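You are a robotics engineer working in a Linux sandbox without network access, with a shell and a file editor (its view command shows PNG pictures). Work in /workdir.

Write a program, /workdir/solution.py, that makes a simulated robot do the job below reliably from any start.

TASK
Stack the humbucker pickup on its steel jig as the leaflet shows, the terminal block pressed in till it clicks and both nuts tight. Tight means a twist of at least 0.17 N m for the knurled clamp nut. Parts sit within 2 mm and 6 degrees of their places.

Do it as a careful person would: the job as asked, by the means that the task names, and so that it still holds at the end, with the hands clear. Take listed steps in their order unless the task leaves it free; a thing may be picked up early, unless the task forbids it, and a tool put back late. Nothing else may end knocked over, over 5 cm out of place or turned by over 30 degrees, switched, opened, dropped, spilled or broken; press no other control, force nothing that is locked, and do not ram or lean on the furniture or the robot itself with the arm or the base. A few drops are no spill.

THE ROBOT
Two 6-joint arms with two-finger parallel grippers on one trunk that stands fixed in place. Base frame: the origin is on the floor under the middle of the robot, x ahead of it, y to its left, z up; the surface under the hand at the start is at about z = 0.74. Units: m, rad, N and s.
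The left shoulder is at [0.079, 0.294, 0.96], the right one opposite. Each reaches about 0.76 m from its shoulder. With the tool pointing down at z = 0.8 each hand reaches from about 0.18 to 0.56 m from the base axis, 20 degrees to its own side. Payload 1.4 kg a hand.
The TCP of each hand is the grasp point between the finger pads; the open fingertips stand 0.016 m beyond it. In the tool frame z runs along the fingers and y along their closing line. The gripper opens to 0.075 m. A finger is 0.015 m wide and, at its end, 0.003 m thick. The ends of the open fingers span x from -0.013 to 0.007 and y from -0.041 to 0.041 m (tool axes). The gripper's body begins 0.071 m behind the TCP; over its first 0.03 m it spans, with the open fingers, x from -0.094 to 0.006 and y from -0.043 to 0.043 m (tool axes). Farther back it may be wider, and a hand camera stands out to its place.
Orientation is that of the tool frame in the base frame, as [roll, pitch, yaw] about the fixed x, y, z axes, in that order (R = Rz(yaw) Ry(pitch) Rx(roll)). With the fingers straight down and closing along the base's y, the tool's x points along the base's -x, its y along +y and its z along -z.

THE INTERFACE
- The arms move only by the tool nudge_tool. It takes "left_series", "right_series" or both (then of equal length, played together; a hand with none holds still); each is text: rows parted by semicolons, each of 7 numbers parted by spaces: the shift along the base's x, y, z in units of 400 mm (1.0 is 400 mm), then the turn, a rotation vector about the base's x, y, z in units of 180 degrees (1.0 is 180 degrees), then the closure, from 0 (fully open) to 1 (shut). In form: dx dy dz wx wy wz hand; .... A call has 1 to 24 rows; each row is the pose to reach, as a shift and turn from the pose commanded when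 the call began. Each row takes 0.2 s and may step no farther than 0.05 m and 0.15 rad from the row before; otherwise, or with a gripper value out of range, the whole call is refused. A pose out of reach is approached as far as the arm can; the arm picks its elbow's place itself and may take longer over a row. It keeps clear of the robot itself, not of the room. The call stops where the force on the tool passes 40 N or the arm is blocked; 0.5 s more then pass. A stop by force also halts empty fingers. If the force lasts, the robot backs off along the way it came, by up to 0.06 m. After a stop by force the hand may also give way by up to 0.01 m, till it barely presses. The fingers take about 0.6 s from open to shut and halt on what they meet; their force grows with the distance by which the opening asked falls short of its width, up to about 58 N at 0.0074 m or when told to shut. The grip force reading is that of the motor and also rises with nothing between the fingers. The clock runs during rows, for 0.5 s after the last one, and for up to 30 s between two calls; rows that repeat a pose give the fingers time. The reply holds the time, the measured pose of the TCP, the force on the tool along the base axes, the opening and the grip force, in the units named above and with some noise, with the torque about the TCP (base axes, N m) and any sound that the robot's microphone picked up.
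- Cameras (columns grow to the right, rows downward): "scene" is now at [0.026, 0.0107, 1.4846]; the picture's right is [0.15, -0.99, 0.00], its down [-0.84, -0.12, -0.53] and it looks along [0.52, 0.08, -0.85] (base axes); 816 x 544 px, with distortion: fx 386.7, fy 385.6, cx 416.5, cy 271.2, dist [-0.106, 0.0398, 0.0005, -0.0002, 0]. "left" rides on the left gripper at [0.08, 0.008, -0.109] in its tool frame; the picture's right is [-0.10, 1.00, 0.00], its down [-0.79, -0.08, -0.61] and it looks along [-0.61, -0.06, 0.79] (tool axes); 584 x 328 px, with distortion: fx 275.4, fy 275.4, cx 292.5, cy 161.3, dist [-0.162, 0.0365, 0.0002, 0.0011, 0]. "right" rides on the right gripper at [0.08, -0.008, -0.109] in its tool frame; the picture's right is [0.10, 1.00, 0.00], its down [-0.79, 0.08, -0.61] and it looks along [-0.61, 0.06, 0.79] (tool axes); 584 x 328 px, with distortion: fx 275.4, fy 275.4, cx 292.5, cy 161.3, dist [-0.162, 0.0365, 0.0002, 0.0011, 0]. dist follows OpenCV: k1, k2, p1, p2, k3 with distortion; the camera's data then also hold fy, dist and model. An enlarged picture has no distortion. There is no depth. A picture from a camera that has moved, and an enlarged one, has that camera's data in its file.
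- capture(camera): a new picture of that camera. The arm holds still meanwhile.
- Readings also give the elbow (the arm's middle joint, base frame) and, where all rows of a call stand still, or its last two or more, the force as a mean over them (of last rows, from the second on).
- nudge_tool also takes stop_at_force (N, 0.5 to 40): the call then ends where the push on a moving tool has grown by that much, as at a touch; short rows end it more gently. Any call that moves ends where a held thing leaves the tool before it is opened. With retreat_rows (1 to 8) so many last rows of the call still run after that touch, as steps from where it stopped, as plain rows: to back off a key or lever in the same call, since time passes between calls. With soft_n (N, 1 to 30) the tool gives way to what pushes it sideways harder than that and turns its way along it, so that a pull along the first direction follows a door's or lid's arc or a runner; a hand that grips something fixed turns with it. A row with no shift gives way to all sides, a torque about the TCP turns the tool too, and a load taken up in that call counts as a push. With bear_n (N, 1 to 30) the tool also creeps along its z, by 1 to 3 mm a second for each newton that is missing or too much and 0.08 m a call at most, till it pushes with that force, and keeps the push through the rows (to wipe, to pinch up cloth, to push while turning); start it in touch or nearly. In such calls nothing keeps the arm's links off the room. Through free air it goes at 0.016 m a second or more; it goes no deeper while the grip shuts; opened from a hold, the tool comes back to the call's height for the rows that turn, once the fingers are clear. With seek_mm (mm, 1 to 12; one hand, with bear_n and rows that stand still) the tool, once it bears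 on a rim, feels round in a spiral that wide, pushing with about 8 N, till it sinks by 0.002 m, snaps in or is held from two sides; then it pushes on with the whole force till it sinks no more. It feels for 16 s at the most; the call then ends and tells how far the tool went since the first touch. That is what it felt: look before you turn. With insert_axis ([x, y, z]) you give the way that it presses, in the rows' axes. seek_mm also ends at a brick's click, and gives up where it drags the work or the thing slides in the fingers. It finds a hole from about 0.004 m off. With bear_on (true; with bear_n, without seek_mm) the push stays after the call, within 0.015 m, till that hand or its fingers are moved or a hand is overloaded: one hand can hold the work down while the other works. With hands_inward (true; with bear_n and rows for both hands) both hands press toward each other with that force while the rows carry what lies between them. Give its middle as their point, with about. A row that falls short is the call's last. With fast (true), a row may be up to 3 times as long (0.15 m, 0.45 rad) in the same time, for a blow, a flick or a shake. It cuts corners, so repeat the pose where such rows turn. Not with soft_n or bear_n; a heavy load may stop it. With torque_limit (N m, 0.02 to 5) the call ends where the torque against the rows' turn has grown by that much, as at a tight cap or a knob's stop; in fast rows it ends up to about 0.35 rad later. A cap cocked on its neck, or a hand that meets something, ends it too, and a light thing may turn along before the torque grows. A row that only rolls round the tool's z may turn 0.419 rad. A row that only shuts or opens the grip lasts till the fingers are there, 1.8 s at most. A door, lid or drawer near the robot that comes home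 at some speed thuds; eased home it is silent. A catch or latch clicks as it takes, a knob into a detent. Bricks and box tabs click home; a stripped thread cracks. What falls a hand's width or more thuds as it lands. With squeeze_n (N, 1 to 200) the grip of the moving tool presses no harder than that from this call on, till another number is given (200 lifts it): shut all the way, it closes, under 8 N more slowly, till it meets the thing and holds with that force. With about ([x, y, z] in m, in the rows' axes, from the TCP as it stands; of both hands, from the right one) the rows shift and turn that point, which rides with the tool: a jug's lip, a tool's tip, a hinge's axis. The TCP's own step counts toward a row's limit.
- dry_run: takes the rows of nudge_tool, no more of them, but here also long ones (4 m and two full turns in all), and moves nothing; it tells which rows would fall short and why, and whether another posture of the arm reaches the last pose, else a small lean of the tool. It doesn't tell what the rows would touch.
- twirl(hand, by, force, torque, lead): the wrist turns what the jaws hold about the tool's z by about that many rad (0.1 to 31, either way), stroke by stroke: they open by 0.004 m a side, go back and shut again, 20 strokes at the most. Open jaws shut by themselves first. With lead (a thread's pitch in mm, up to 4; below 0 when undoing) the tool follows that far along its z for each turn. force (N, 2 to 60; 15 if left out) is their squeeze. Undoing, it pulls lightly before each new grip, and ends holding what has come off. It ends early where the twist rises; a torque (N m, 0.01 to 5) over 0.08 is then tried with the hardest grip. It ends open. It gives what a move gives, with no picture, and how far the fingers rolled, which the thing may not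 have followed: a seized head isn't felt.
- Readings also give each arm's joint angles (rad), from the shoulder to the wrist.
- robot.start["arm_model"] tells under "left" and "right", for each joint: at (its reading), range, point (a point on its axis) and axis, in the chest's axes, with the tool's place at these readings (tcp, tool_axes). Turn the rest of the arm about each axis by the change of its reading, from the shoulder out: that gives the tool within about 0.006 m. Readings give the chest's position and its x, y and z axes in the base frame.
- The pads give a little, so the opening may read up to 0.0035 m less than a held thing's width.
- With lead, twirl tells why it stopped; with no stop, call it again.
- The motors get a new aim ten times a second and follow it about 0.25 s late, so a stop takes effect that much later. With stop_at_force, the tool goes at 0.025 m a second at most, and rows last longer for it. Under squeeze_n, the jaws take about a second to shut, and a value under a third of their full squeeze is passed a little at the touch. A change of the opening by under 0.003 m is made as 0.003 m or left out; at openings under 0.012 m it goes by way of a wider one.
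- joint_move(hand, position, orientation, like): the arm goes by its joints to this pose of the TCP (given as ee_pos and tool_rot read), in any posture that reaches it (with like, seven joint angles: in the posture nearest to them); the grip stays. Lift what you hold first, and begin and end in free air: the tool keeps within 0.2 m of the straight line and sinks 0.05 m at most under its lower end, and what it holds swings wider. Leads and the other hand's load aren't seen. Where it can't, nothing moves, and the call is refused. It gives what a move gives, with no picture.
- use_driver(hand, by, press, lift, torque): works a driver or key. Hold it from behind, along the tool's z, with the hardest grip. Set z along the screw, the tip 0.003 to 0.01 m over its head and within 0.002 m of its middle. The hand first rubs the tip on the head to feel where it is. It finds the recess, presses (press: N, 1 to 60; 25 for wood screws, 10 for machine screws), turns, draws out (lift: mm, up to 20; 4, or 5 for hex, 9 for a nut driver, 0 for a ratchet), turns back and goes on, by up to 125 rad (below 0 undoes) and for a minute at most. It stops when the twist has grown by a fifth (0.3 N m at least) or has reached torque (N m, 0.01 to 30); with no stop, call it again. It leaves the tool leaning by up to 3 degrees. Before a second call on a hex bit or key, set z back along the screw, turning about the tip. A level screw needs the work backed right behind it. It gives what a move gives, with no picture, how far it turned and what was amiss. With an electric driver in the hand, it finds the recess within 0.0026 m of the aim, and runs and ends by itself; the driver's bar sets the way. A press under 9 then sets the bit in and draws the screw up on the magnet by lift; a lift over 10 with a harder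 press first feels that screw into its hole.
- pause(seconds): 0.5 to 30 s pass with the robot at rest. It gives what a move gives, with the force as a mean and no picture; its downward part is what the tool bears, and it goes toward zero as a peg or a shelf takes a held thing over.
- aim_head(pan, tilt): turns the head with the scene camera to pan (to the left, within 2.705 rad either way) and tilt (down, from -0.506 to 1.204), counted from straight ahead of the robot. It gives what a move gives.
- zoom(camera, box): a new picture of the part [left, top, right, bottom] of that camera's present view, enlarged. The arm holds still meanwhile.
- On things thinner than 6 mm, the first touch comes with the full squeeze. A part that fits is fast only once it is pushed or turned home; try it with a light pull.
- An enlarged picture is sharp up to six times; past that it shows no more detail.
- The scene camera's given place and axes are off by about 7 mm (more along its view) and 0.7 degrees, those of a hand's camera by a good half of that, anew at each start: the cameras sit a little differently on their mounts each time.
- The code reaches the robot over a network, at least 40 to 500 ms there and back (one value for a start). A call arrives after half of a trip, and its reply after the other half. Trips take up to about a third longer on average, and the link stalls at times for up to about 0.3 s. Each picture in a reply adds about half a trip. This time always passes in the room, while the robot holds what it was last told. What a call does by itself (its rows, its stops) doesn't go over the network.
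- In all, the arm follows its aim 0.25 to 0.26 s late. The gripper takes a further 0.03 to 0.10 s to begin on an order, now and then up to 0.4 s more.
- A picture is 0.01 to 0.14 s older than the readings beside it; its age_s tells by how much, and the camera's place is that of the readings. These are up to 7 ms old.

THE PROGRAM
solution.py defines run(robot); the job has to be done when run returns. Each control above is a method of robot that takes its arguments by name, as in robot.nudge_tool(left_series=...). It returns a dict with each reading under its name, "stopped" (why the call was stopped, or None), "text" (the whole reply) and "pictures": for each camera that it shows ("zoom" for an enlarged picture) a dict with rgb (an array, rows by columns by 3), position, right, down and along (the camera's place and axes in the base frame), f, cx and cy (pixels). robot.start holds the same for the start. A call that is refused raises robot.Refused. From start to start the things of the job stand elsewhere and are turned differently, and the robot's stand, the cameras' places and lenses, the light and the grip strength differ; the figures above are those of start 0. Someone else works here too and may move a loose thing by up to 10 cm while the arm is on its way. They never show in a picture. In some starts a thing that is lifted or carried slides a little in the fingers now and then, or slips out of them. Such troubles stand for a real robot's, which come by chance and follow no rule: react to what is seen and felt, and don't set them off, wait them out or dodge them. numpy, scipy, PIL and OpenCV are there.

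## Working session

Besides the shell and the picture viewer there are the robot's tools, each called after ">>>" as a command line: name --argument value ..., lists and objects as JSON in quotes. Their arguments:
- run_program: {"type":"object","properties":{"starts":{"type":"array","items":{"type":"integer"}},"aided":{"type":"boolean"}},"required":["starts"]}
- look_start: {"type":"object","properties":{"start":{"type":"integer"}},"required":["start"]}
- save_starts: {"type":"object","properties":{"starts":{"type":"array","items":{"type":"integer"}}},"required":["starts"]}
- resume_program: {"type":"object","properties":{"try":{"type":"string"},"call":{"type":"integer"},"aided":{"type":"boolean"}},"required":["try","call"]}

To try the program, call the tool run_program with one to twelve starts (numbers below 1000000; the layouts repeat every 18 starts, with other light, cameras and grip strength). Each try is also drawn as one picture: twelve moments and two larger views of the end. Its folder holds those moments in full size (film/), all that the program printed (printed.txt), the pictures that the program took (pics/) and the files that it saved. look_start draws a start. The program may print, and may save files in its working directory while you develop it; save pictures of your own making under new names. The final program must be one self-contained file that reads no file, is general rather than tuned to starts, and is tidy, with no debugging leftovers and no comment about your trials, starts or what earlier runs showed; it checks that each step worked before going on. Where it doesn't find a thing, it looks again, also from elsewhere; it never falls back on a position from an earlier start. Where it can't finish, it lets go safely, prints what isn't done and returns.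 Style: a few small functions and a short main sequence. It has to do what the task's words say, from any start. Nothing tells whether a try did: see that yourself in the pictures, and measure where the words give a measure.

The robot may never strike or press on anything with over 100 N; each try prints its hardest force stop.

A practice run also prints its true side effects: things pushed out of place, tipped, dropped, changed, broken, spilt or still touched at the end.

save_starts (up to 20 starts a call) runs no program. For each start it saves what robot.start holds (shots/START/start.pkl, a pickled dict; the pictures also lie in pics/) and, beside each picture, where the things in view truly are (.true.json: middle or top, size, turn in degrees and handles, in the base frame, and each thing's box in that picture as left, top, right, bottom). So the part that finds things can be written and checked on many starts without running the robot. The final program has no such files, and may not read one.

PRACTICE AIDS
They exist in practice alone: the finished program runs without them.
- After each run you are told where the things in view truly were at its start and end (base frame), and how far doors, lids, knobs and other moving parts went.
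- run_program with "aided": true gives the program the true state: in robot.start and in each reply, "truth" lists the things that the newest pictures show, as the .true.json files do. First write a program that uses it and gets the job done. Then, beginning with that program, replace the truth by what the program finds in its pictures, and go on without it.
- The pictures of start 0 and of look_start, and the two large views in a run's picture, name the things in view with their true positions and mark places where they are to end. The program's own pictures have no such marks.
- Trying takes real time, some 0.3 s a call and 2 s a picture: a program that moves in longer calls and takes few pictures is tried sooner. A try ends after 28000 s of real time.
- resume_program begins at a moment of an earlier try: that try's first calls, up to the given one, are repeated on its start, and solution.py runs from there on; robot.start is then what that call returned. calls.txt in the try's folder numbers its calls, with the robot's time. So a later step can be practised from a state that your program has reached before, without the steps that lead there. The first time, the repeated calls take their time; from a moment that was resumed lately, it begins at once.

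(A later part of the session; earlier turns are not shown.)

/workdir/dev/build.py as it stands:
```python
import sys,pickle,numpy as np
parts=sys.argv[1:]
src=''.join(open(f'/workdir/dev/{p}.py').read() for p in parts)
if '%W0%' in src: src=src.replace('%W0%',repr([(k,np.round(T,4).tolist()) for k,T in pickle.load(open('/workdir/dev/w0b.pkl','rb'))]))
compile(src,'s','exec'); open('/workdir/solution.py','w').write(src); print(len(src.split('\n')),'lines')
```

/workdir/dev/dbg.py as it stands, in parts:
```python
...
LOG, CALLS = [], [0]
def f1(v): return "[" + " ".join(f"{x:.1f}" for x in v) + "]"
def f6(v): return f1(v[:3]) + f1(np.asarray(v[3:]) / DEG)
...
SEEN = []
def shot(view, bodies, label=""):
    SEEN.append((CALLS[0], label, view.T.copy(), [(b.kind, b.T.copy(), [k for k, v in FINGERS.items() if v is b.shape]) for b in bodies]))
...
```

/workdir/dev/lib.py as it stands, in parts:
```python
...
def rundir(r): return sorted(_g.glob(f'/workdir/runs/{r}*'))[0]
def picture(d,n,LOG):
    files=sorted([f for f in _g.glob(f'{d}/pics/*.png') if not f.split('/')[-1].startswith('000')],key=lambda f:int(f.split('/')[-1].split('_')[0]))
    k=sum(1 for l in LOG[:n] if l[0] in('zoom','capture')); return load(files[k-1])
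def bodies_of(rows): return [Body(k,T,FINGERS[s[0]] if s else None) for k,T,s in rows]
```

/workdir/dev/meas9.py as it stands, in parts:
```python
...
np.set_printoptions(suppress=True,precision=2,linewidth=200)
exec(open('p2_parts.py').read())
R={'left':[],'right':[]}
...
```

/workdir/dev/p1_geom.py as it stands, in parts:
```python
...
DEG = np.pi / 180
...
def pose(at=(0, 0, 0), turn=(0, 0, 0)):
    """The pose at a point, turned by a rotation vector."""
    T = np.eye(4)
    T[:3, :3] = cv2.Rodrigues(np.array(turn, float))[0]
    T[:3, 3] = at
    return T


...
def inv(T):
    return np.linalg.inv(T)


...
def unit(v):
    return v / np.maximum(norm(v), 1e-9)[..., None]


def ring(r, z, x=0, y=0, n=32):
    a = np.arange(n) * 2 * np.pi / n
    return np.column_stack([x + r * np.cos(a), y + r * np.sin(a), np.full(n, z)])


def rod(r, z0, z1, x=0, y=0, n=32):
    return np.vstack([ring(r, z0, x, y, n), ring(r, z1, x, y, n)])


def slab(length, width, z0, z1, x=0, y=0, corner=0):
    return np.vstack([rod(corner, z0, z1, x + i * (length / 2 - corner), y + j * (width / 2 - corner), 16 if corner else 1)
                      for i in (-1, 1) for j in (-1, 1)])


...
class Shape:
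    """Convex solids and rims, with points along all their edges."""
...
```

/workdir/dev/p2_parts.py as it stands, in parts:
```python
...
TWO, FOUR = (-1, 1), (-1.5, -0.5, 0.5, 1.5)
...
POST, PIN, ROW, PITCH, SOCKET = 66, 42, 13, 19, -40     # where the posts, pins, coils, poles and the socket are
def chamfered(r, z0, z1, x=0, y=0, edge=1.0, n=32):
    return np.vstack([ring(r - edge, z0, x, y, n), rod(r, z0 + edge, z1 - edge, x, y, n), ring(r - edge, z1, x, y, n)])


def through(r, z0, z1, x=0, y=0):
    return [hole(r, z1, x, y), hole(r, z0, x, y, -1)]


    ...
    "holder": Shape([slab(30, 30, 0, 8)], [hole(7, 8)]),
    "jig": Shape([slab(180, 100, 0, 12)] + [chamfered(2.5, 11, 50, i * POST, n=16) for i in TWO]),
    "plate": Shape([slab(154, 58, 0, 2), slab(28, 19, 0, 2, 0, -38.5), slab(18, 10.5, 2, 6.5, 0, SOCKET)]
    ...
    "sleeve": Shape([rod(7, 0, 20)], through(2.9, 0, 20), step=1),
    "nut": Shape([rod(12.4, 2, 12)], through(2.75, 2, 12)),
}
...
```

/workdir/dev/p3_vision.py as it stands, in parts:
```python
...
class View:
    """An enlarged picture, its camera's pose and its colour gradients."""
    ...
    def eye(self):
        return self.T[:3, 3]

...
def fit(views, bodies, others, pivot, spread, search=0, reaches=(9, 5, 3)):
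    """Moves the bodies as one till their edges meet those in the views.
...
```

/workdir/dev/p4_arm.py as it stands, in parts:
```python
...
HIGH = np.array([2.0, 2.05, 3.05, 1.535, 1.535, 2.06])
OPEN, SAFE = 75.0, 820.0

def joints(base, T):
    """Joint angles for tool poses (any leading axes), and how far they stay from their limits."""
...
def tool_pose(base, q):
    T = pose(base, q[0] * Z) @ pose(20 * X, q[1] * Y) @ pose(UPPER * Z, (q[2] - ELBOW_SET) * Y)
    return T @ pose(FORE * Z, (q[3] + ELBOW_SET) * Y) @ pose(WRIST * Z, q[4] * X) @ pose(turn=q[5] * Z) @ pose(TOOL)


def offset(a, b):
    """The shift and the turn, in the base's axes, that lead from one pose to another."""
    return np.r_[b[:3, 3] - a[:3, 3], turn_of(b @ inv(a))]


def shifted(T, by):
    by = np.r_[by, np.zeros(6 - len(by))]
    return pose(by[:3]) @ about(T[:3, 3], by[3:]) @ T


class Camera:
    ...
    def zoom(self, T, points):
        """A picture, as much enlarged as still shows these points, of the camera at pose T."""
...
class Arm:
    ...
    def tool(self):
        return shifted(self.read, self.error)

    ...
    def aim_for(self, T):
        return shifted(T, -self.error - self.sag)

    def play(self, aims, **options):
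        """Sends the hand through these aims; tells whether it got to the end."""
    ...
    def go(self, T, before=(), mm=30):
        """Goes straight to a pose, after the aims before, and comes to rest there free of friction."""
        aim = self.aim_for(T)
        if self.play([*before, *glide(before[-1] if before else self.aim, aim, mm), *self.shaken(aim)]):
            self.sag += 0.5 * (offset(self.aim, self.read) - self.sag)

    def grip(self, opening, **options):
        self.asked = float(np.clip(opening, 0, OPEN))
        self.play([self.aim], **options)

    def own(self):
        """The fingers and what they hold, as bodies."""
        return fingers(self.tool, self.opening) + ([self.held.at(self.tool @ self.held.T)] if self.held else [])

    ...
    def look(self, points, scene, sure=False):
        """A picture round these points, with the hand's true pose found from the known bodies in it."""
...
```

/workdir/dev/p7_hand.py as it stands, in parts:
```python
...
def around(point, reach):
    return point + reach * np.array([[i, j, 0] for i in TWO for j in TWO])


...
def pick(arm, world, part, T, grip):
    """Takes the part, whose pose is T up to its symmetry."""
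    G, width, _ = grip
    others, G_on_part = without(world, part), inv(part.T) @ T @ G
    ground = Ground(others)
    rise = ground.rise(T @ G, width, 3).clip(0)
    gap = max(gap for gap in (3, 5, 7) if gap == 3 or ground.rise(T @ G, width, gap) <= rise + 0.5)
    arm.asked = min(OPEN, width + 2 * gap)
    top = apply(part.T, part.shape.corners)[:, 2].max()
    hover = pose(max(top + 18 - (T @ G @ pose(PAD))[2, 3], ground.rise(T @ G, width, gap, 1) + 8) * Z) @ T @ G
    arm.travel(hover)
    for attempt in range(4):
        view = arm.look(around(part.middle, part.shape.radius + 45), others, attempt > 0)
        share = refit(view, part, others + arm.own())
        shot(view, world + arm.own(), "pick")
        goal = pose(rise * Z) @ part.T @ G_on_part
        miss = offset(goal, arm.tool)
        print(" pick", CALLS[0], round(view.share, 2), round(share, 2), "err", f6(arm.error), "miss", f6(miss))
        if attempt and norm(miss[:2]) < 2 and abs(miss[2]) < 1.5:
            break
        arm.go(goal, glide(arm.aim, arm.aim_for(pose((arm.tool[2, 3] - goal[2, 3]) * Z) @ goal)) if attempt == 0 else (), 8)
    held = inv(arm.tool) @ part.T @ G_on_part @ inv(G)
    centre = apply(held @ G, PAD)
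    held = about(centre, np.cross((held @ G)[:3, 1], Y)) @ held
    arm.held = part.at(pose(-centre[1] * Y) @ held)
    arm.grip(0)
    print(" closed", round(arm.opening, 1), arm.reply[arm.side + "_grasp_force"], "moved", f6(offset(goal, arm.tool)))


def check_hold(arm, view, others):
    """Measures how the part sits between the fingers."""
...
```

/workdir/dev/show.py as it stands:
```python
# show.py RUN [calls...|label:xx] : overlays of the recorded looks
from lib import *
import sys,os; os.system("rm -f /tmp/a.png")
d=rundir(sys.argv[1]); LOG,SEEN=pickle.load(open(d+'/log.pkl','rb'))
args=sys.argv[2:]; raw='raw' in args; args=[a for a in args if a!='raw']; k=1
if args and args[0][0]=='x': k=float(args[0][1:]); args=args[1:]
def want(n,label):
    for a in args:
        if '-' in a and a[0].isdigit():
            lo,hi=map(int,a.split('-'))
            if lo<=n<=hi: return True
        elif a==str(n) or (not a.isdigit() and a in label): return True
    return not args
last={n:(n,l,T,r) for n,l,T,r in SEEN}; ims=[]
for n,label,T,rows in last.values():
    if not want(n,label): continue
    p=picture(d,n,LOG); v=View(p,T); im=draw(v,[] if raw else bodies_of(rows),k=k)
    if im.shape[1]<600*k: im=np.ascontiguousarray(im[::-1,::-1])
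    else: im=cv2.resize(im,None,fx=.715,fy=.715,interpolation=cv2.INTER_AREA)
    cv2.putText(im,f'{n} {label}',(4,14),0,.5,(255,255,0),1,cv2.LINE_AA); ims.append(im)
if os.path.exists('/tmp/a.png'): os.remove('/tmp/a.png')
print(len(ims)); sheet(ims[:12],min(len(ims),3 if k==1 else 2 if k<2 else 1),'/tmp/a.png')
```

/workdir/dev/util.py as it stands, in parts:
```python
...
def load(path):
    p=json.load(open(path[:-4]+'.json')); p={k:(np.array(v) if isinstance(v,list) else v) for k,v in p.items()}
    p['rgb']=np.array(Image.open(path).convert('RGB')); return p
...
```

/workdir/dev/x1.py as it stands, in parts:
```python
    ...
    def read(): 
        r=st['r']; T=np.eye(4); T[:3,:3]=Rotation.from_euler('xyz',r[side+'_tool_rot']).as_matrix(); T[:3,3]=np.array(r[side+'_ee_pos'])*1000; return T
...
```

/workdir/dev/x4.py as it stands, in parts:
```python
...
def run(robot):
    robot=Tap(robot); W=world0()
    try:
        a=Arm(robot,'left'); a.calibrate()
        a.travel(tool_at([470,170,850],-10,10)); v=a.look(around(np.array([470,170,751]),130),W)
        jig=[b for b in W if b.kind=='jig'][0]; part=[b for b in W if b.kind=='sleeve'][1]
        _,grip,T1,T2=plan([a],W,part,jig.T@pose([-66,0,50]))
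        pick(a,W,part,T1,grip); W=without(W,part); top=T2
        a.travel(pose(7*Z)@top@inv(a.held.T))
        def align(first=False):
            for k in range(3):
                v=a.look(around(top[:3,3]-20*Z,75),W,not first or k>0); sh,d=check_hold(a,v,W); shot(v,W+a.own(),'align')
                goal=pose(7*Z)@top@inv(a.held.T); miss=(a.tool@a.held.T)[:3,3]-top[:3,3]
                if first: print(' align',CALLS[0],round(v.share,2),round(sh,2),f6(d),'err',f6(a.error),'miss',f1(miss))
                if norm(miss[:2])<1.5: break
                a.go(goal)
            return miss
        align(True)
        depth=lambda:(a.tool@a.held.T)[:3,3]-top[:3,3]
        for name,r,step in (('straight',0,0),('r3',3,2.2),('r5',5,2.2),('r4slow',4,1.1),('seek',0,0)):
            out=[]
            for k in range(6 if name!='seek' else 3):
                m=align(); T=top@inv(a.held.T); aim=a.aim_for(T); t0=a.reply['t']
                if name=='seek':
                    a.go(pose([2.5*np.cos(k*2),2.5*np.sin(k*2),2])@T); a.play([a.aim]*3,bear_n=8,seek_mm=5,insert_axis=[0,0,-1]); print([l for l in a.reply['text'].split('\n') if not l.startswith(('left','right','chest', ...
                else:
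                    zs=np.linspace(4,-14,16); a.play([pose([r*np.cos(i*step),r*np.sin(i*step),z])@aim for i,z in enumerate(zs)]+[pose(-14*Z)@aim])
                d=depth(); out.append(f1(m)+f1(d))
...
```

```bash
cd /workdir/dev; python - <<'E'
s=open('p2_parts.py').read()
s=s.replace("chamfered(2.5, 11, 50, i * POST, n=16)","chamfered(2.5, 11, 48.7, i * POST, n=16)").replace("rod(12.4, 2, 12)], through(2.75, 2, 12)","rod(12.4, 2.3, 11.7)], through(2.75, 2.3, 11.7)")
open('p2_parts.py','w').write(s)
s=open('p4_arm.py').read()
s=s.replace('''    def grip(self, opening''','''    def pressing(self, T, depth):
        """The aim that presses straight down at pose T, as hard as the soft joints do when so many mm short."""
        aim = self.aim_for(T)
        q = joints(self.base, aim)[0]
        rates = np.array([offset(tool_pose(self.base, q), tool_pose(self.base, q + d)) for d in np.eye(6) * 1e-3])
        give = (rates[:, 2] / STIFFNESS) @ rates
        return shifted(aim, -depth * give / give[2])

    def grip(self, opening''')
s=s.replace("OPEN, SAFE =","STIFFNESS = np.array([80, 80, 80, 40, 15, 15])\nOPEN, SAFE =")
open('p4_arm.py','w').write(s)
s=open('x4.py').read()
a=s.index("        for name,r,step in"); b=s.index("    finally")
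s=s[:a]+'''        for name,r,load in (('r0',0,9),('r3',3,9),('r3light',3,6.5),('r4hard',4.5,12)):
            for k in range(5):
                m=align(); T=top@inv(a.held.T); out=[]; bias=np.zeros(3); n=0
                rows=[a.pressing(pose(z*Z)@T,d) for z,d in zip(np.linspace(5,0,4),np.linspace(1,4.5,4))]
                for it in range(7):
                    aim=a.pressing(pose(bias)@T,load)
                    rows+=[pose([r*f*np.cos(2.7*(n+i)),r*f*np.sin(2.7*(n+i)),0])@aim for i,f in enumerate((1,1,1,1,.7,.5,0))]; n+=7
                    a.play(rows); rows=[]; d=depth(); out.append(f1(d))
                    if d[2]<-2.5: break
                    bias[:2]-=0.9*d[:2]
                print(name,len(out),*out)
                a.go(pose(7*Z)@T)
'''+s[b:]
s=s.replace("[-66,0,50]","[-66,0,48.7]").replace("if first: print(","if 0: print(")
open('x4.py','w').write(s)
s=open('p7_hand.py').read().replace('        print(" pick"','        0 and print(" pick"'); open('p7_hand.py','w').write(s)
E
python build.py p1_geom p2_parts p3_vision p4_arm p5_plan p7_hand dbg x4
```

```text
720 lines
```

>>> run_program --starts '[0,36,54]'

```text
start 0: the program ran to its end; ended at 207 s after 98 calls; force stops 0; side effects: bp sleeve1 is still touched; picture: runs/015_start0/film.png
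truly, at the start (base frame, m): potting jig middle [0.475, 0.05, 0.776], turned -90.0 degrees; pickup base plate middle [0.426, 0.27, 0.768], turned -90.0 degrees; pickup coil middle [0.604, 0.295, 0.759], turned -3.0 degrees; pole piece middle [0.495, 0.189, 0.762], turned 76.0 degrees; pole piece middle [0.405, 0.042, 0.762], turned -178.0 degrees; pole piece middle [0.497, -0.184, 0.762], turned -171.0 degrees; pole piece middle [0.514, -0.275, 0.751], turned 46.0 degrees; pickup coil middle [0.525, 0.29, 0.759], turned -93.0 degrees; pole piece middle [0.405, -0.011, 0.762], turned 153.0 degrees; pole piece middle [0.407, -0.068, 0.762], turned -48.0 degrees; pole piece middle [0.383, -0.16, 0.745], turned 91.0 degrees; pole piece middle [0.501, -0.075, 0.762], turned 122.0 degrees; pickup cover middle [0.555, -0.16, 0.761], turned -93.0 degrees; clamp sleeve middle [0.64, 0.158, 0.761], turned -34.0 degrees; clamp sleeve middle [0.59, 0.086, 0.761], turned -22.0 degrees; knurled clamp nut middle [0.552, 0.207, 0.757], turned 102.0 degrees
truly, at the end (base frame, m): potting jig middle [0.475, 0.05, 0.776], turned -90.0 degrees; pickup base plate middle [0.426, 0.27, 0.768], turned -90.0 degrees; pickup coil middle [0.604, 0.295, 0.759], turned -3.0 degrees; pole piece middle [0.495, 0.189, 0.762], turned 76.0 degrees; pole piece middle [0.405, 0.042, 0.762], turned -178.0 degrees; pole piece middle [0.497, -0.184, 0.762], turned -171.0 degrees; pole piece middle [0.514, -0.275, 0.751], turned 46.0 degrees; pickup coil middle [0.525, 0.29, 0.759], turned -93.0 degrees; pole piece middle [0.405, -0.011, 0.762], turned 153.0 degrees; pole piece middle [0.407, -0.068, 0.762], turned -48.0 degrees; pole piece middle [0.383, -0.16, 0.745], turned 91.0 degrees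; pole piece middle [0.501, -0.075, 0.762], turned 122.0 degrees; pickup cover middle [0.555, -0.16, 0.761], turned -93.0 degrees; clamp sleeve middle [0.64, 0.158, 0.761], turned -34.0 degrees; clamp sleeve middle [0.478, 0.115, 0.818], turned -16.0 degrees; knurled clamp nut middle [0.552, 0.207, 0.757], turned 102.0 degrees
 closed 12.7 58.1 moved [-0.2 -1.6 1.0][-0.1 0.1 1.3]
r0 7 [-0.7 -0.3 0.5] [-0.7 -0.3 0.5] [-0.5 -0.0 0.5] [-0.5 -0.0 0.5] [0.2 -0.5 0.4] [0.3 -0.4 0.4] [0.5 -0.2 0.5]
r0 1 [-2.8 1.7 -5.0]
r0 7 [-0.7 -0.2 -0.1] [-0.5 0.2 -0.1] [-0.1 0.4 -0.3] [-0.2 0.3 -0.3] [-0.2 0.1 -0.4] [-0.2 0.1 -0.4] [-0.1 0.1 -0.4]
r0 1 [-2.9 0.5 -4.1]
r0 7 [-0.8 -0.6 -0.4] [-0.6 -0.2 -0.4] [-0.7 -0.4 -0.4] [-0.4 0.3 -0.3] [-0.3 0.4 -0.3] [-0.2 0.6 -0.3] [-0.3 0.2 -0.3]
r3 1 [-3.3 -0.0 -8.7]
r3 1 [-2.6 1.2 -6.7]
r3 1 [-2.8 0.2 -7.3]
r3 1 [-3.2 0.3 -7.9]
r3 1 [-3.2 0.4 -7.2]
r3light 1 [-2.3 1.8 -4.2]
r3light 1 [-2.1 2.2 -5.9]
r3light 1 [-2.3 1.7 -5.5]
r3light 1 [-2.3 1.9 -5.7]
r3light 1 [-2.9 0.4 -5.3]
r4hard 1 [-2.7 1.5 -9.8]
r4hard 1 [-2.8 0.3 -9.6]
r4hard 1 [-2.5 1.1 -9.6]
r4hard 1 [-2.9 0.7 -8.9]
r4hard 1 [-2.6 1.1 -9.5]

start 36: the program ran to its end; ended at 225 s after 115 calls; force stops 0; side effects: bp sleeve1 is still touched; picture: runs/015_start36/film.png
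truly, at the start (base frame, m): potting jig middle [0.475, 0.05, 0.776], turned -90.0 degrees; pickup base plate middle [0.425, 0.27, 0.768], turned -90.0 degrees; pickup coil middle [0.604, 0.295, 0.759], turned -3.0 degrees; pole piece middle [0.495, 0.189, 0.762], turned 76.0 degrees; pole piece middle [0.405, 0.042, 0.762], turned -178.0 degrees; pole piece middle [0.497, -0.184, 0.762], turned -170.0 degrees; pole piece middle [0.514, -0.275, 0.751], turned 46.0 degrees; pickup coil middle [0.525, 0.29, 0.759], turned -93.0 degrees; pole piece middle [0.405, -0.011, 0.762], turned 153.0 degrees; pole piece middle [0.407, -0.068, 0.762], turned -48.0 degrees; pole piece middle [0.383, -0.16, 0.745], turned 91.0 degrees; pole piece middle [0.501, -0.075, 0.762], turned 122.0 degrees; pickup cover middle [0.555, -0.16, 0.761], turned -93.0 degrees; clamp sleeve middle [0.64, 0.158, 0.761], turned -34.0 degrees; clamp sleeve middle [0.59, 0.086, 0.761], turned -22.0 degrees; knurled clamp nut middle [0.552, 0.207, 0.757], turned 102.0 degrees
truly, at the end (base frame, m): potting jig middle [0.475, 0.05, 0.776], turned -90.0 degrees; pickup base plate middle [0.426, 0.27, 0.768], turned -90.0 degrees; pickup coil middle [0.604, 0.295, 0.759], turned -3.0 degrees; pole piece middle [0.495, 0.189, 0.762], turned 76.0 degrees; pole piece middle [0.405, 0.042, 0.762], turned -178.0 degrees; pole piece middle [0.497, -0.184, 0.762], turned -171.0 degrees; pole piece middle [0.514, -0.275, 0.751], turned 46.0 degrees; pickup coil middle [0.525, 0.29, 0.759], turned -93.0 degrees; pole piece middle [0.405, -0.011, 0.762], turned 153.0 degrees; pole piece middle [0.407, -0.068, 0.762], turned -48.0 degrees; pole piece middle [0.383, -0.16, 0.745], turned 91.0 degrees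; pole piece middle [0.501, -0.075, 0.762], turned 122.0 degrees; pickup cover middle [0.555, -0.16, 0.761], turned -93.0 degrees; clamp sleeve middle [0.64, 0.158, 0.761], turned -34.0 degrees; clamp sleeve middle [0.477, 0.117, 0.817], turned -19.0 degrees; knurled clamp nut middle [0.552, 0.207, 0.757], turned 102.0 degrees
 closed 12.6 57.3 moved [0.6 -0.8 1.9][-0.0 -0.3 1.4]
r0 1 [-3.6 1.1 -5.0]
r0 1 [-3.0 1.7 -4.6]
r0 1 [-2.7 0.8 -3.1]
r0 1 [-3.5 0.7 -4.5]
r0 1 [-3.3 1.0 -5.6]
r3 7 [-0.6 0.5 0.3] [0.4 0.1 0.3] [0.3 -0.1 0.3] [0.2 -0.4 0.3] [0.5 0.1 0.2] [0.5 0.1 0.2] [0.4 -0.0 0.3]
r3 1 [-2.3 1.6 -7.4]
r3 7 [-0.1 0.9 -0.3] [0.2 0.2 0.0] [0.2 -0.0 0.1] [0.2 -0.3 -0.4] [0.3 0.0 -0.1] [0.6 0.6 -0.3] [0.2 -0.3 -0.1]
r3 1 [-3.1 0.2 -7.4]
r3 1 [-3.3 -0.3 -7.5]
r3light 1 [-2.7 1.3 -3.9]
r3light 7 [-0.5 -0.2 -0.1] [-0.4 -0.2 -0.1] [-0.1 -0.3 -0.1] [-0.0 -0.2 -0.2] [0.2 0.2 -0.2] [0.3 0.1 -0.1] [0.4 -0.1 -0.2]
r3light 1 [-3.7 -0.1 -5.6]
r3light 7 [-0.2 1.0 -0.0] [-0.4 0.2 -0.0] [-0.0 -0.1 -0.1] [-0.0 -0.3 0.1] [-0.4 -0.8 -0.2] [0.2 0.4 -0.2] [0.3 0.7 -0.1]
r3light 1 [-3.4 1.2 -5.6]
r4hard 1 [-3.3 1.2 -10.6]
r4hard 1 [-2.8 1.4 -9.4]
r4hard 1 [-4.2 -0.1 -10.0]
r4hard 7 [-0.8 -1.0 0.3] [-0.5 -0.7 0.2] [0.1 0.4 -0.0] [0.3 0.4 -0.1] [-0.1 -0.9 -0.1] [0.3 0.2 0.3] [0.4 0.1 0.2]
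r4hard 7 [-1.0 -0.7 -0.4] [-0.8 -0.8 -0.4] [-1.3 -1.6 -0.2] [0.5 0.3 -0.1] [0.6 -0.0 -0.1] [0.8 0.1 -0.3] [0.4 -0.5 -0.7]

start 54: the program ran to its end; ended at 232 s after 109 calls; force stops 0; side effects: bp sleeve1 is still touched; picture: runs/015_start54/film.png
truly, at the start (base frame, m): potting jig middle [0.475, 0.05, 0.776], turned -90.0 degrees; pickup base plate middle [0.425, 0.27, 0.768], turned -90.0 degrees; pickup coil middle [0.604, 0.295, 0.759], turned -3.0 degrees; pole piece middle [0.495, 0.189, 0.762], turned 76.0 degrees; pole piece middle [0.405, 0.042, 0.762], turned -178.0 degrees; pole piece middle [0.497, -0.184, 0.762], turned -170.0 degrees; pole piece middle [0.514, -0.275, 0.751], turned 46.0 degrees; pickup coil middle [0.525, 0.29, 0.759], turned -93.0 degrees; pole piece middle [0.405, -0.011, 0.762], turned 153.0 degrees; pole piece middle [0.407, -0.068, 0.762], turned -48.0 degrees; pole piece middle [0.383, -0.16, 0.745], turned 91.0 degrees; pole piece middle [0.501, -0.075, 0.762], turned 122.0 degrees; pickup cover middle [0.555, -0.16, 0.761], turned -93.0 degrees; clamp sleeve middle [0.64, 0.158, 0.761], turned -34.0 degrees; clamp sleeve middle [0.59, 0.086, 0.761], turned -22.0 degrees; knurled clamp nut middle [0.552, 0.207, 0.757], turned 102.0 degrees
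truly, at the end (base frame, m): potting jig middle [0.475, 0.05, 0.776], turned -90.0 degrees; pickup base plate middle [0.426, 0.27, 0.768], turned -90.0 degrees; pickup coil middle [0.604, 0.295, 0.759], turned -3.0 degrees; pole piece middle [0.495, 0.189, 0.762], turned 76.0 degrees; pole piece middle [0.405, 0.042, 0.762], turned -178.0 degrees; pole piece middle [0.497, -0.184, 0.762], turned -171.0 degrees; pole piece middle [0.514, -0.275, 0.751], turned 46.0 degrees; pickup coil middle [0.525, 0.29, 0.759], turned -93.0 degrees; pole piece middle [0.405, -0.011, 0.762], turned 153.0 degrees; pole piece middle [0.407, -0.068, 0.762], turned -48.0 degrees; pole piece middle [0.383, -0.16, 0.745], turned 91.0 degrees; pole piece middle [0.501, -0.075, 0.762], turned 122.0 degrees; pickup cover middle [0.555, -0.16, 0.761], turned -93.0 degrees; clamp sleeve middle [0.64, 0.158, 0.761], turned -34.0 degrees; clamp sleeve middle [0.477, 0.116, 0.817], turned -21.0 degrees; knurled clamp nut middle [0.552, 0.207, 0.757], turned 102.0 degrees
 closed 12.7 58.3 moved [0.0 -0.0 -1.3][-0.0 -0.1 -0.7]
r0 1 [-2.5 1.7 -4.6]
r0 1 [-3.2 0.8 -4.3]
r0 1 [-2.7 1.4 -3.7]
r0 7 [-0.1 0.7 -0.1] [-0.2 0.3 -0.1] [-0.2 0.3 -0.0] [-0.2 0.3 -0.0] [-0.3 -0.1 -0.0] [-0.3 -0.1 -0.0] [-0.1 0.2 -0.0]
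r0 1 [-2.6 1.1 -4.2]
r3 1 [-2.8 1.3 -6.0]
r3 1 [-2.6 1.8 -6.4]
r3 7 [-0.8 -0.3 -0.4] [0.2 1.0 -0.2] [-0.1 -0.5 -0.1] [0.6 0.5 -0.3] [0.4 0.2 -0.3] [-0.2 -0.9 -0.4] [0.5 0.3 -0.1]
r3 1 [-2.9 1.0 -6.3]
r3 1 [-3.1 -0.0 -7.9]
r3light 1 [-3.3 -0.4 -4.7]
r3light 1 [-2.6 1.2 -5.8]
r3light 1 [-2.7 2.1 -5.3]
r3light 7 [-0.1 0.2 -0.4] [0.1 0.2 -0.4] [0.4 -0.1 -0.4] [-0.2 -1.2 -0.2] [0.8 0.3 -0.1] [0.8 0.0 -0.1] [0.6 -0.2 -0.1]
r3light 7 [0.2 0.0 -0.3] [0.1 -0.3 -0.2] [0.1 -0.5 -0.3] [0.4 0.2 -0.4] [0.5 0.2 -0.4] [0.4 -0.0 -0.4] [0.4 -0.2 -0.4]
r4hard 7 [-0.4 1.2 -0.3] [-0.4 0.7 -0.3] [-0.3 0.3 -0.4] [0.0 0.5 -0.4] [0.2 0.2 -0.4] [-0.1 -0.6 -0.1] [0.1 -0.3 0.0]
r4hard 1 [-2.9 0.7 -9.3]
r4hard 1 [-3.0 0.6 -9.6]
r4hard 1 [-3.3 0.6 -10.1]
r4hard 1 [-3.1 0.6 -10.0]
```

```bash
cd /workdir/dev; python - <<'E'
s=open('x4.py').read()
a=s.index("        for name,r,load in"); b=s.index("    finally")
s=s[:a]+'''        def see(tag):
            r=depth(); e,h=a.error,a.held.T
            v=a.look(around(top[:3,3]-20*Z,75),W,False); sh,d=check_hold(a,v,W); shot(v,W+a.own(),tag)
            z=a.camera.zoom(a.tool@a.mount,around(top[:3,3],18)); shot(z,W+a.own(),tag+'z')
            print(tag,CALLS[0],'read',f1(r),'seen',f1(depth()),'derr',f6(a.error-e),'dhold',f6(d),'F',f1(a.reply['left_contact_force'])); a.error,a.held.T=e,h
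        see('hover'); T=top@inv(a.held.T)
        rad=unit((top[:3,3]-a.base)*[1,1,0]); tan=np.cross(Z,rad)
        for k in range(4):
            a.go(pose(7*Z)@T); aim=a.pressing(pose(-1.5*rad)@T,10)
            a.play([a.pressing(pose(z*Z-1.5*rad)@T,d) for z,d in zip(np.linspace(5,0,4),np.linspace(1,4.5,4))]+[pose([3*f*np.cos(2.7*i),3*f*np.sin(2.7*i),0])@aim for i,f in enumerate((1,1,1,1,.7,.5,0))])
            see('try')
            if depth()[2]<-3: break
        a.go(pose(-12*Z-1.5*rad)@T); see('in')
        for name,d in (('out',8*rad),('back',-8*rad),('left',8*tan),('right',-8*tan)):
            a.go(pose(-12*Z-1.5*rad+d)@T); see(name); a.sag[:]=0
        a.go(pose(7*Z-1.5*rad)@T); see('hover')
'''+s[b:]
open('x4.py','w').write(s)
E
python build.py p1_geom p2_parts p3_vision p4_arm p5_plan p7_hand dbg x4
```

```text
724 lines
```

>>> run_program --starts '[0,54]'

```text
start 0: the program ran to its end; ended at 66 s after 42 calls; force stops 0; side effects: bp sleeve1 is still touched; picture: runs/016_start0/film.png
truly, at the start (base frame, m): potting jig middle [0.475, 0.05, 0.776], turned -90.0 degrees; pickup base plate middle [0.426, 0.27, 0.768], turned -90.0 degrees; pickup coil middle [0.604, 0.295, 0.759], turned -3.0 degrees; pole piece middle [0.495, 0.189, 0.762], turned 76.0 degrees; pole piece middle [0.405, 0.042, 0.762], turned -178.0 degrees; pole piece middle [0.497, -0.184, 0.762], turned -171.0 degrees; pole piece middle [0.514, -0.275, 0.751], turned 46.0 degrees; pickup coil middle [0.525, 0.29, 0.759], turned -93.0 degrees; pole piece middle [0.405, -0.011, 0.762], turned 153.0 degrees; pole piece middle [0.407, -0.068, 0.762], turned -48.0 degrees; pole piece middle [0.383, -0.16, 0.745], turned 91.0 degrees; pole piece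 middle [0.501, -0.075, 0.762], turned 122.0 degrees; pickup cover middle [0.555, -0.16, 0.761], turned -93.0 degrees; clamp sleeve middle [0.64, 0.158, 0.761], turned -34.0 degrees; clamp sleeve middle [0.59, 0.086, 0.761], turned -22.0 degrees; knurled clamp nut middle [0.552, 0.207, 0.757], turned 102.0 degrees
truly, at the end (base frame, m): potting jig middle [0.475, 0.05, 0.776], turned -90.0 degrees; pickup base plate middle [0.426, 0.27, 0.768], turned -90.0 degrees; pickup coil middle [0.604, 0.295, 0.759], turned -3.0 degrees; pole piece middle [0.495, 0.189, 0.762], turned 76.0 degrees; pole piece middle [0.405, 0.042, 0.762], turned -178.0 degrees; pole piece middle [0.497, -0.184, 0.762], turned -171.0 degrees; pole piece middle [0.514, -0.275, 0.751], turned 46.0 degrees; pickup coil middle [0.525, 0.29, 0.759], turned -93.0 degrees; pole piece middle [0.405, -0.011, 0.762], turned 153.0 degrees; pole piece middle [0.407, -0.068, 0.762], turned -48.0 degrees; pole piece middle [0.383, -0.16, 0.745], turned 91.0 degrees; pole piece middle [0.501, -0.075, 0.762], turned 122.0 degrees; pickup cover middle [0.555, -0.16, 0.761], turned -93.0 degrees; clamp sleeve middle [0.64, 0.158, 0.761], turned -34.0 degrees; clamp sleeve middle [0.476, 0.116, 0.817], turned -16.0 degrees; knurled clamp nut middle [0.552, 0.207, 0.757], turned 102.0 degrees
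 closed 13.0 58.1 moved [1.1 1.0 2.8][0.1 0.0 2.2]
hover 20 read [-1.3 0.3 7.7] seen [-0.7 -0.1 7.4] derr [0.1 -0.1 0.1][0.0 -0.0 0.0] dhold [0.5 -0.3 -0.4][0.1 0.0 -0.0] F [-0.5 1.2 -0.3]
try 24 read [-3.1 2.1 -6.6] seen [-2.9 1.2 -7.1] derr [-0.0 -0.8 -0.3][0.1 0.0 -0.0] dhold [0.2 -0.2 -0.2][-0.0 0.0 -0.0] F [0.3 -0.8 -0.3]
in 27 read [-1.6 0.1 -10.1] seen [-1.4 0.4 -10.4] derr [0.0 0.6 -0.1][0.0 0.1 0.1] dhold [0.3 -0.2 -0.1][-0.0 0.1 -0.0] F [0.2 0.0 1.6]
out 30 read [-1.6 0.7 -17.5] seen [-1.9 0.6 -17.9] derr [-0.6 0.2 -0.3][0.0 0.2 -0.0] dhold [0.2 -0.3 -0.1][-0.1 -0.2 -0.0] F [-1.5 0.1 0.1]
back 33 read [-3.3 1.0 -10.2] seen [-3.2 1.0 -10.3] derr [0.1 0.2 -0.0][-0.0 -0.0 0.1] dhold [0.0 -0.1 -0.1][0.0 0.1 -0.0] F [-0.7 -1.1 0.0]
left 36 read [-1.2 2.4 -10.0] seen [-1.7 1.0 -10.4] derr [-0.7 -1.0 -0.2][-0.1 0.0 -0.1] dhold [0.3 -0.3 -0.2][-0.1 -0.1 -0.0] F [1.2 -0.3 0.2]
right 39 read [-3.3 -1.8 -10.1] seen [-2.3 -0.1 -10.2] derr [0.8 1.8 0.1][0.2 0.1 0.2] dhold [0.2 -0.2 -0.1][-0.0 0.1 -0.0] F [-0.3 1.5 -0.1]
hover 42 read [-2.0 -0.3 7.1] seen [-1.4 0.7 6.7] derr [0.2 1.3 -0.1][0.1 0.0 0.2] dhold [0.4 -0.3 -0.3][0.0 0.1 -0.0] F [-1.2 0.2 -0.6]

start 54: the program ran to its end; ended at 62 s after 39 calls; force stops 0; side effects: bp sleeve1 is still touched; picture: runs/016_start54/film.png
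truly, at the start (base frame, m): potting jig middle [0.475, 0.05, 0.776], turned -90.0 degrees; pickup base plate middle [0.425, 0.27, 0.768], turned -90.0 degrees; pickup coil middle [0.604, 0.295, 0.759], turned -3.0 degrees; pole piece middle [0.495, 0.189, 0.762], turned 76.0 degrees; pole piece middle [0.405, 0.042, 0.762], turned -178.0 degrees; pole piece middle [0.497, -0.184, 0.762], turned -170.0 degrees; pole piece middle [0.514, -0.275, 0.751], turned 46.0 degrees; pickup coil middle [0.525, 0.29, 0.759], turned -93.0 degrees; pole piece middle [0.405, -0.011, 0.762], turned 153.0 degrees; pole piece middle [0.407, -0.068, 0.762], turned -48.0 degrees; pole piece middle [0.383, -0.16, 0.745], turned 91.0 degrees; pole piece middle [0.501, -0.075, 0.762], turned 122.0 degrees; pickup cover middle [0.555, -0.16, 0.761], turned -93.0 degrees; clamp sleeve middle [0.64, 0.158, 0.761], turned -34.0 degrees; clamp sleeve middle [0.59, 0.086, 0.761], turned -22.0 degrees; knurled clamp nut middle [0.552, 0.207, 0.757], turned 102.0 degrees
truly, at the end (base frame, m): potting jig middle [0.475, 0.05, 0.776], turned -90.0 degrees; pickup base plate middle [0.426, 0.27, 0.768], turned -90.0 degrees; pickup coil middle [0.604, 0.295, 0.759], turned -3.0 degrees; pole piece middle [0.495, 0.189, 0.762], turned 76.0 degrees; pole piece middle [0.405, 0.042, 0.762], turned -178.0 degrees; pole piece middle [0.497, -0.184, 0.762], turned -171.0 degrees; pole piece middle [0.514, -0.275, 0.751], turned 46.0 degrees; pickup coil middle [0.525, 0.29, 0.759], turned -93.0 degrees; pole piece middle [0.405, -0.011, 0.762], turned 153.0 degrees; pole piece middle [0.407, -0.068, 0.762], turned -48.0 degrees; pole piece middle [0.383, -0.16, 0.745], turned 91.0 degrees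; pole piece middle [0.501, -0.075, 0.762], turned 122.0 degrees; pickup cover middle [0.555, -0.16, 0.761], turned -93.0 degrees; clamp sleeve middle [0.475, 0.116, 0.817], turned -21.0 degrees; knurled clamp nut middle [0.552, 0.207, 0.757], turned 102.0 degrees; knurled clamp nut middle [0.61, 0.207, 0.757], turned 45.0 degrees
 closed 12.7 57.8 moved [0.2 -0.4 0.2][0.1 -0.0 -1.1]
hover 17 read [-1.3 0.6 6.9] seen [-1.2 0.5 6.9] derr [0.1 -0.0 0.1][0.0 0.0 -0.0] dhold [0.1 -0.1 -0.1][-0.0 0.2 0.0] F [-1.1 0.2 -0.3]
try 21 read [-2.7 1.5 -7.1] seen [-1.9 0.8 -7.2] derr [0.3 -0.6 0.1][0.1 0.1 -0.1] dhold [0.5 -0.1 -0.3][-0.1 -0.3 -0.0] F [0.3 -0.3 -0.2]
in 24 read [-1.7 0.1 -12.0] seen [-0.6 0.3 -12.1] derr [0.5 0.3 0.2][0.1 0.0 -0.0] dhold [0.5 -0.2 -0.3][0.0 -0.1 -0.0] F [-0.7 -0.1 1.1]
out 27 read [-1.2 0.7 -15.2] seen [-0.7 0.2 -15.5] derr [-0.1 -0.4 0.0][0.1 0.1 -0.1] dhold [0.5 -0.2 -0.3][-0.0 -0.3 -0.0] F [-0.9 -0.2 -0.3]
back 30 read [-2.9 0.6 -9.9] seen [-1.9 0.6 -10.1] derr [0.4 0.3 0.0][-0.1 -0.0 0.0] dhold [0.5 -0.2 -0.2][-0.1 -0.3 -0.0] F [-0.6 -0.3 0.2]
left 33 read [-0.7 2.8 -11.0] seen [-0.7 0.9 -11.0] derr [-0.4 -1.7 0.2][-0.3 0.1 -0.3] dhold [0.4 -0.2 -0.2][0.0 0.1 -0.0] F [1.0 -1.1 0.4]
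right 36 read [-3.1 -1.7 -12.6] seen [-1.3 -0.2 -12.7] derr [1.3 1.5 0.1][0.3 0.1 0.2] dhold [0.5 -0.2 -0.2][-0.0 -0.2 -0.0] F [-0.4 0.5 -0.2]
hover 39 read [-1.7 1.0 7.3] seen [-1.2 0.7 7.1] derr [0.2 -0.2 -0.2][0.0 0.1 -0.1] dhold [0.2 -0.1 -0.1][0.0 0.0 0.0] F [1.1 0.4 -0.4]
```

```bash
cd /workdir/dev; python show.py 016_start0 x1.4 hoverz inz backz
```

```text
4
```

View /tmp/a.png

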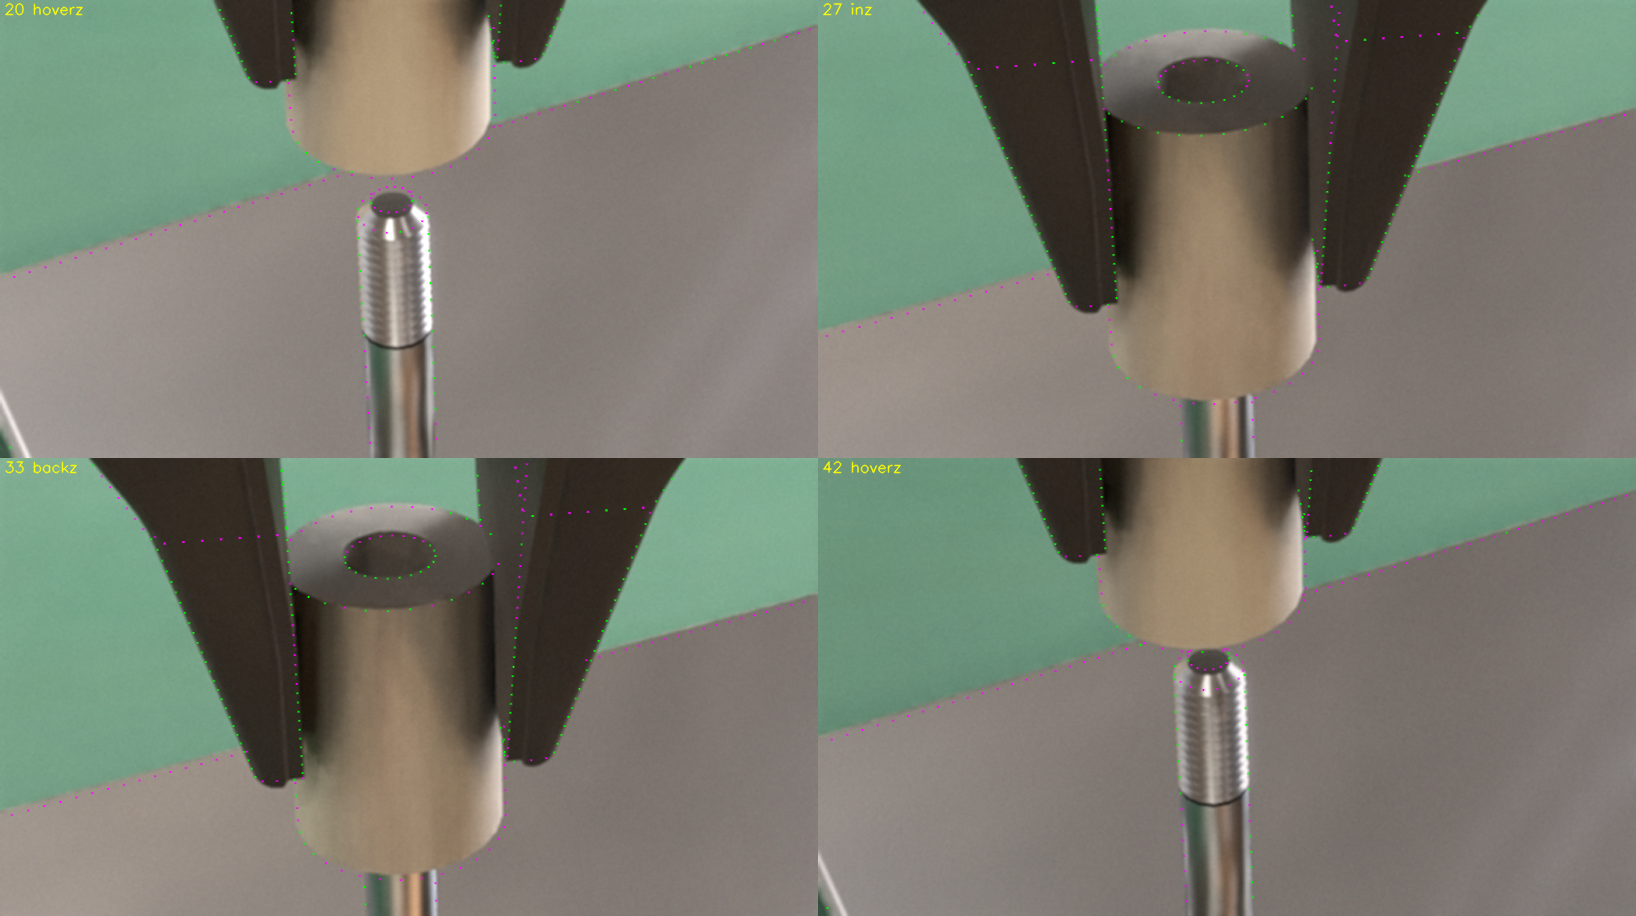

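```bash
cd /workdir/dev; cat > t_bias.py <<'E'
from lib import *
import lib
def run(jigshape,label):
  print(label)
  for r in ('016_start0','016_start54'):
    d=rundir(r); LOG,SEEN=pickle.load(open(d+'/log.pkl','rb')); res={}
    for i,(n,l,T,rows) in enumerate(SEEN):
        if l not in('in','out','back','left','right'): continue
        for mode in('all','alljig','jig','jigz'):
            B=bodies_of(rows); own=B[-3:]; W=B[:-3]; jig=[b for b in W if b.kind=='jig'][0]; jig.shape=jigshape
            v=View(picture(d,n,LOG),T.copy()); z=View(picture(d,SEEN[i+1][0],LOG),T.copy()); piv=pose(own[2].middle)
            M,sh=fit([v],W,own,piv,[3,3,3,.015,.015,.015],1)
            for b in W: b.T=M@b.T
            if mode=='alljig': M,sh=fit([v],[jig],own,pose(jig.middle),[2,2,.02,1e-4,1e-4,.01],0); jig.T=M@jig.T
            if mode=='jig': M,sh=fit([v],[jig],own,piv,[3,3,3,.01,.01,.01],0); jig.T=M@jig.T
            if mode=='jigz': M,sh=fit([v,z],[jig],own,piv,[3,3,3,.01,.01,.01],0); jig.T=M@jig.T
            M,s2=fit([z] if mode=='jigz' else [v],[own[2]],own[:2],piv,[1.5,1.5,1.5,.02,.02,.02],0); S=M@own[2].T
            rel=inv(jig.T@pose([-66,0,49]))@S; res.setdefault(mode,[]).append(np.r_[jig.T[:3,:3]@rel[:3,3],(jig.T[:3,:3]@rel[:3,2])[:2]/DEG])
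    for m,a in res.items(): print(' ',r,m,np.mean(a,0).round(2).tolist())
post=lambda h:[np.vstack([rod(2.5,11,h-2,i*66,n=16),ring(1.4,h,i*66,n=16)]) for i in TWO]
run(Shape([slab(180,100,0,12)]+post(49.3)),'plain')
run(Shape([slab(179.4,99.4,0,11.8)]+post(49.3)),'small')
E
python t_bias.py
```

```text
plain
  016_start0 all [-1.73, 0.4, -12.37, 0.34, 0.04]
  016_start0 alljig [-1.98, 0.96, -12.37, 0.34, 0.04]
  016_start0 jig [-1.89, 0.53, -11.96, 0.34, 0.04]
  016_start0 jigz [-1.51, 0.72, -12.41, -0.47, 0.01]
  016_start54 all [-0.35, 0.1, -12.94, 0.04, -0.26]
  016_start54 alljig [-0.5, 0.25, -12.94, 0.04, -0.26]
  016_start54 jig [-0.54, 0.21, -12.48, 0.04, -0.26]
  016_start54 jigz [-1.14, 0.56, -12.19, -0.49, 0.18]
small
  016_start0 all [-1.64, 0.17, -12.01, 0.34, 0.04]
  016_start0 alljig [-1.73, 0.7, -12.01, 0.34, 0.04]
  016_start0 jig [-1.15, 0.1, -12.72, 0.34, 0.04]
  016_start0 jigz [-0.71, 0.32, -13.15, -0.47, 0.01]
  016_start54 all [-0.21, -0.12, -12.64, 0.04, -0.26]
  016_start54 alljig [-0.29, -0.0, -12.65, 0.04, -0.26]
  016_start54 jig [0.23, -0.22, -13.34, 0.04, -0.26]
  016_start54 jigz [-0.36, 0.15, -13.0, -0.49, 0.18]
```

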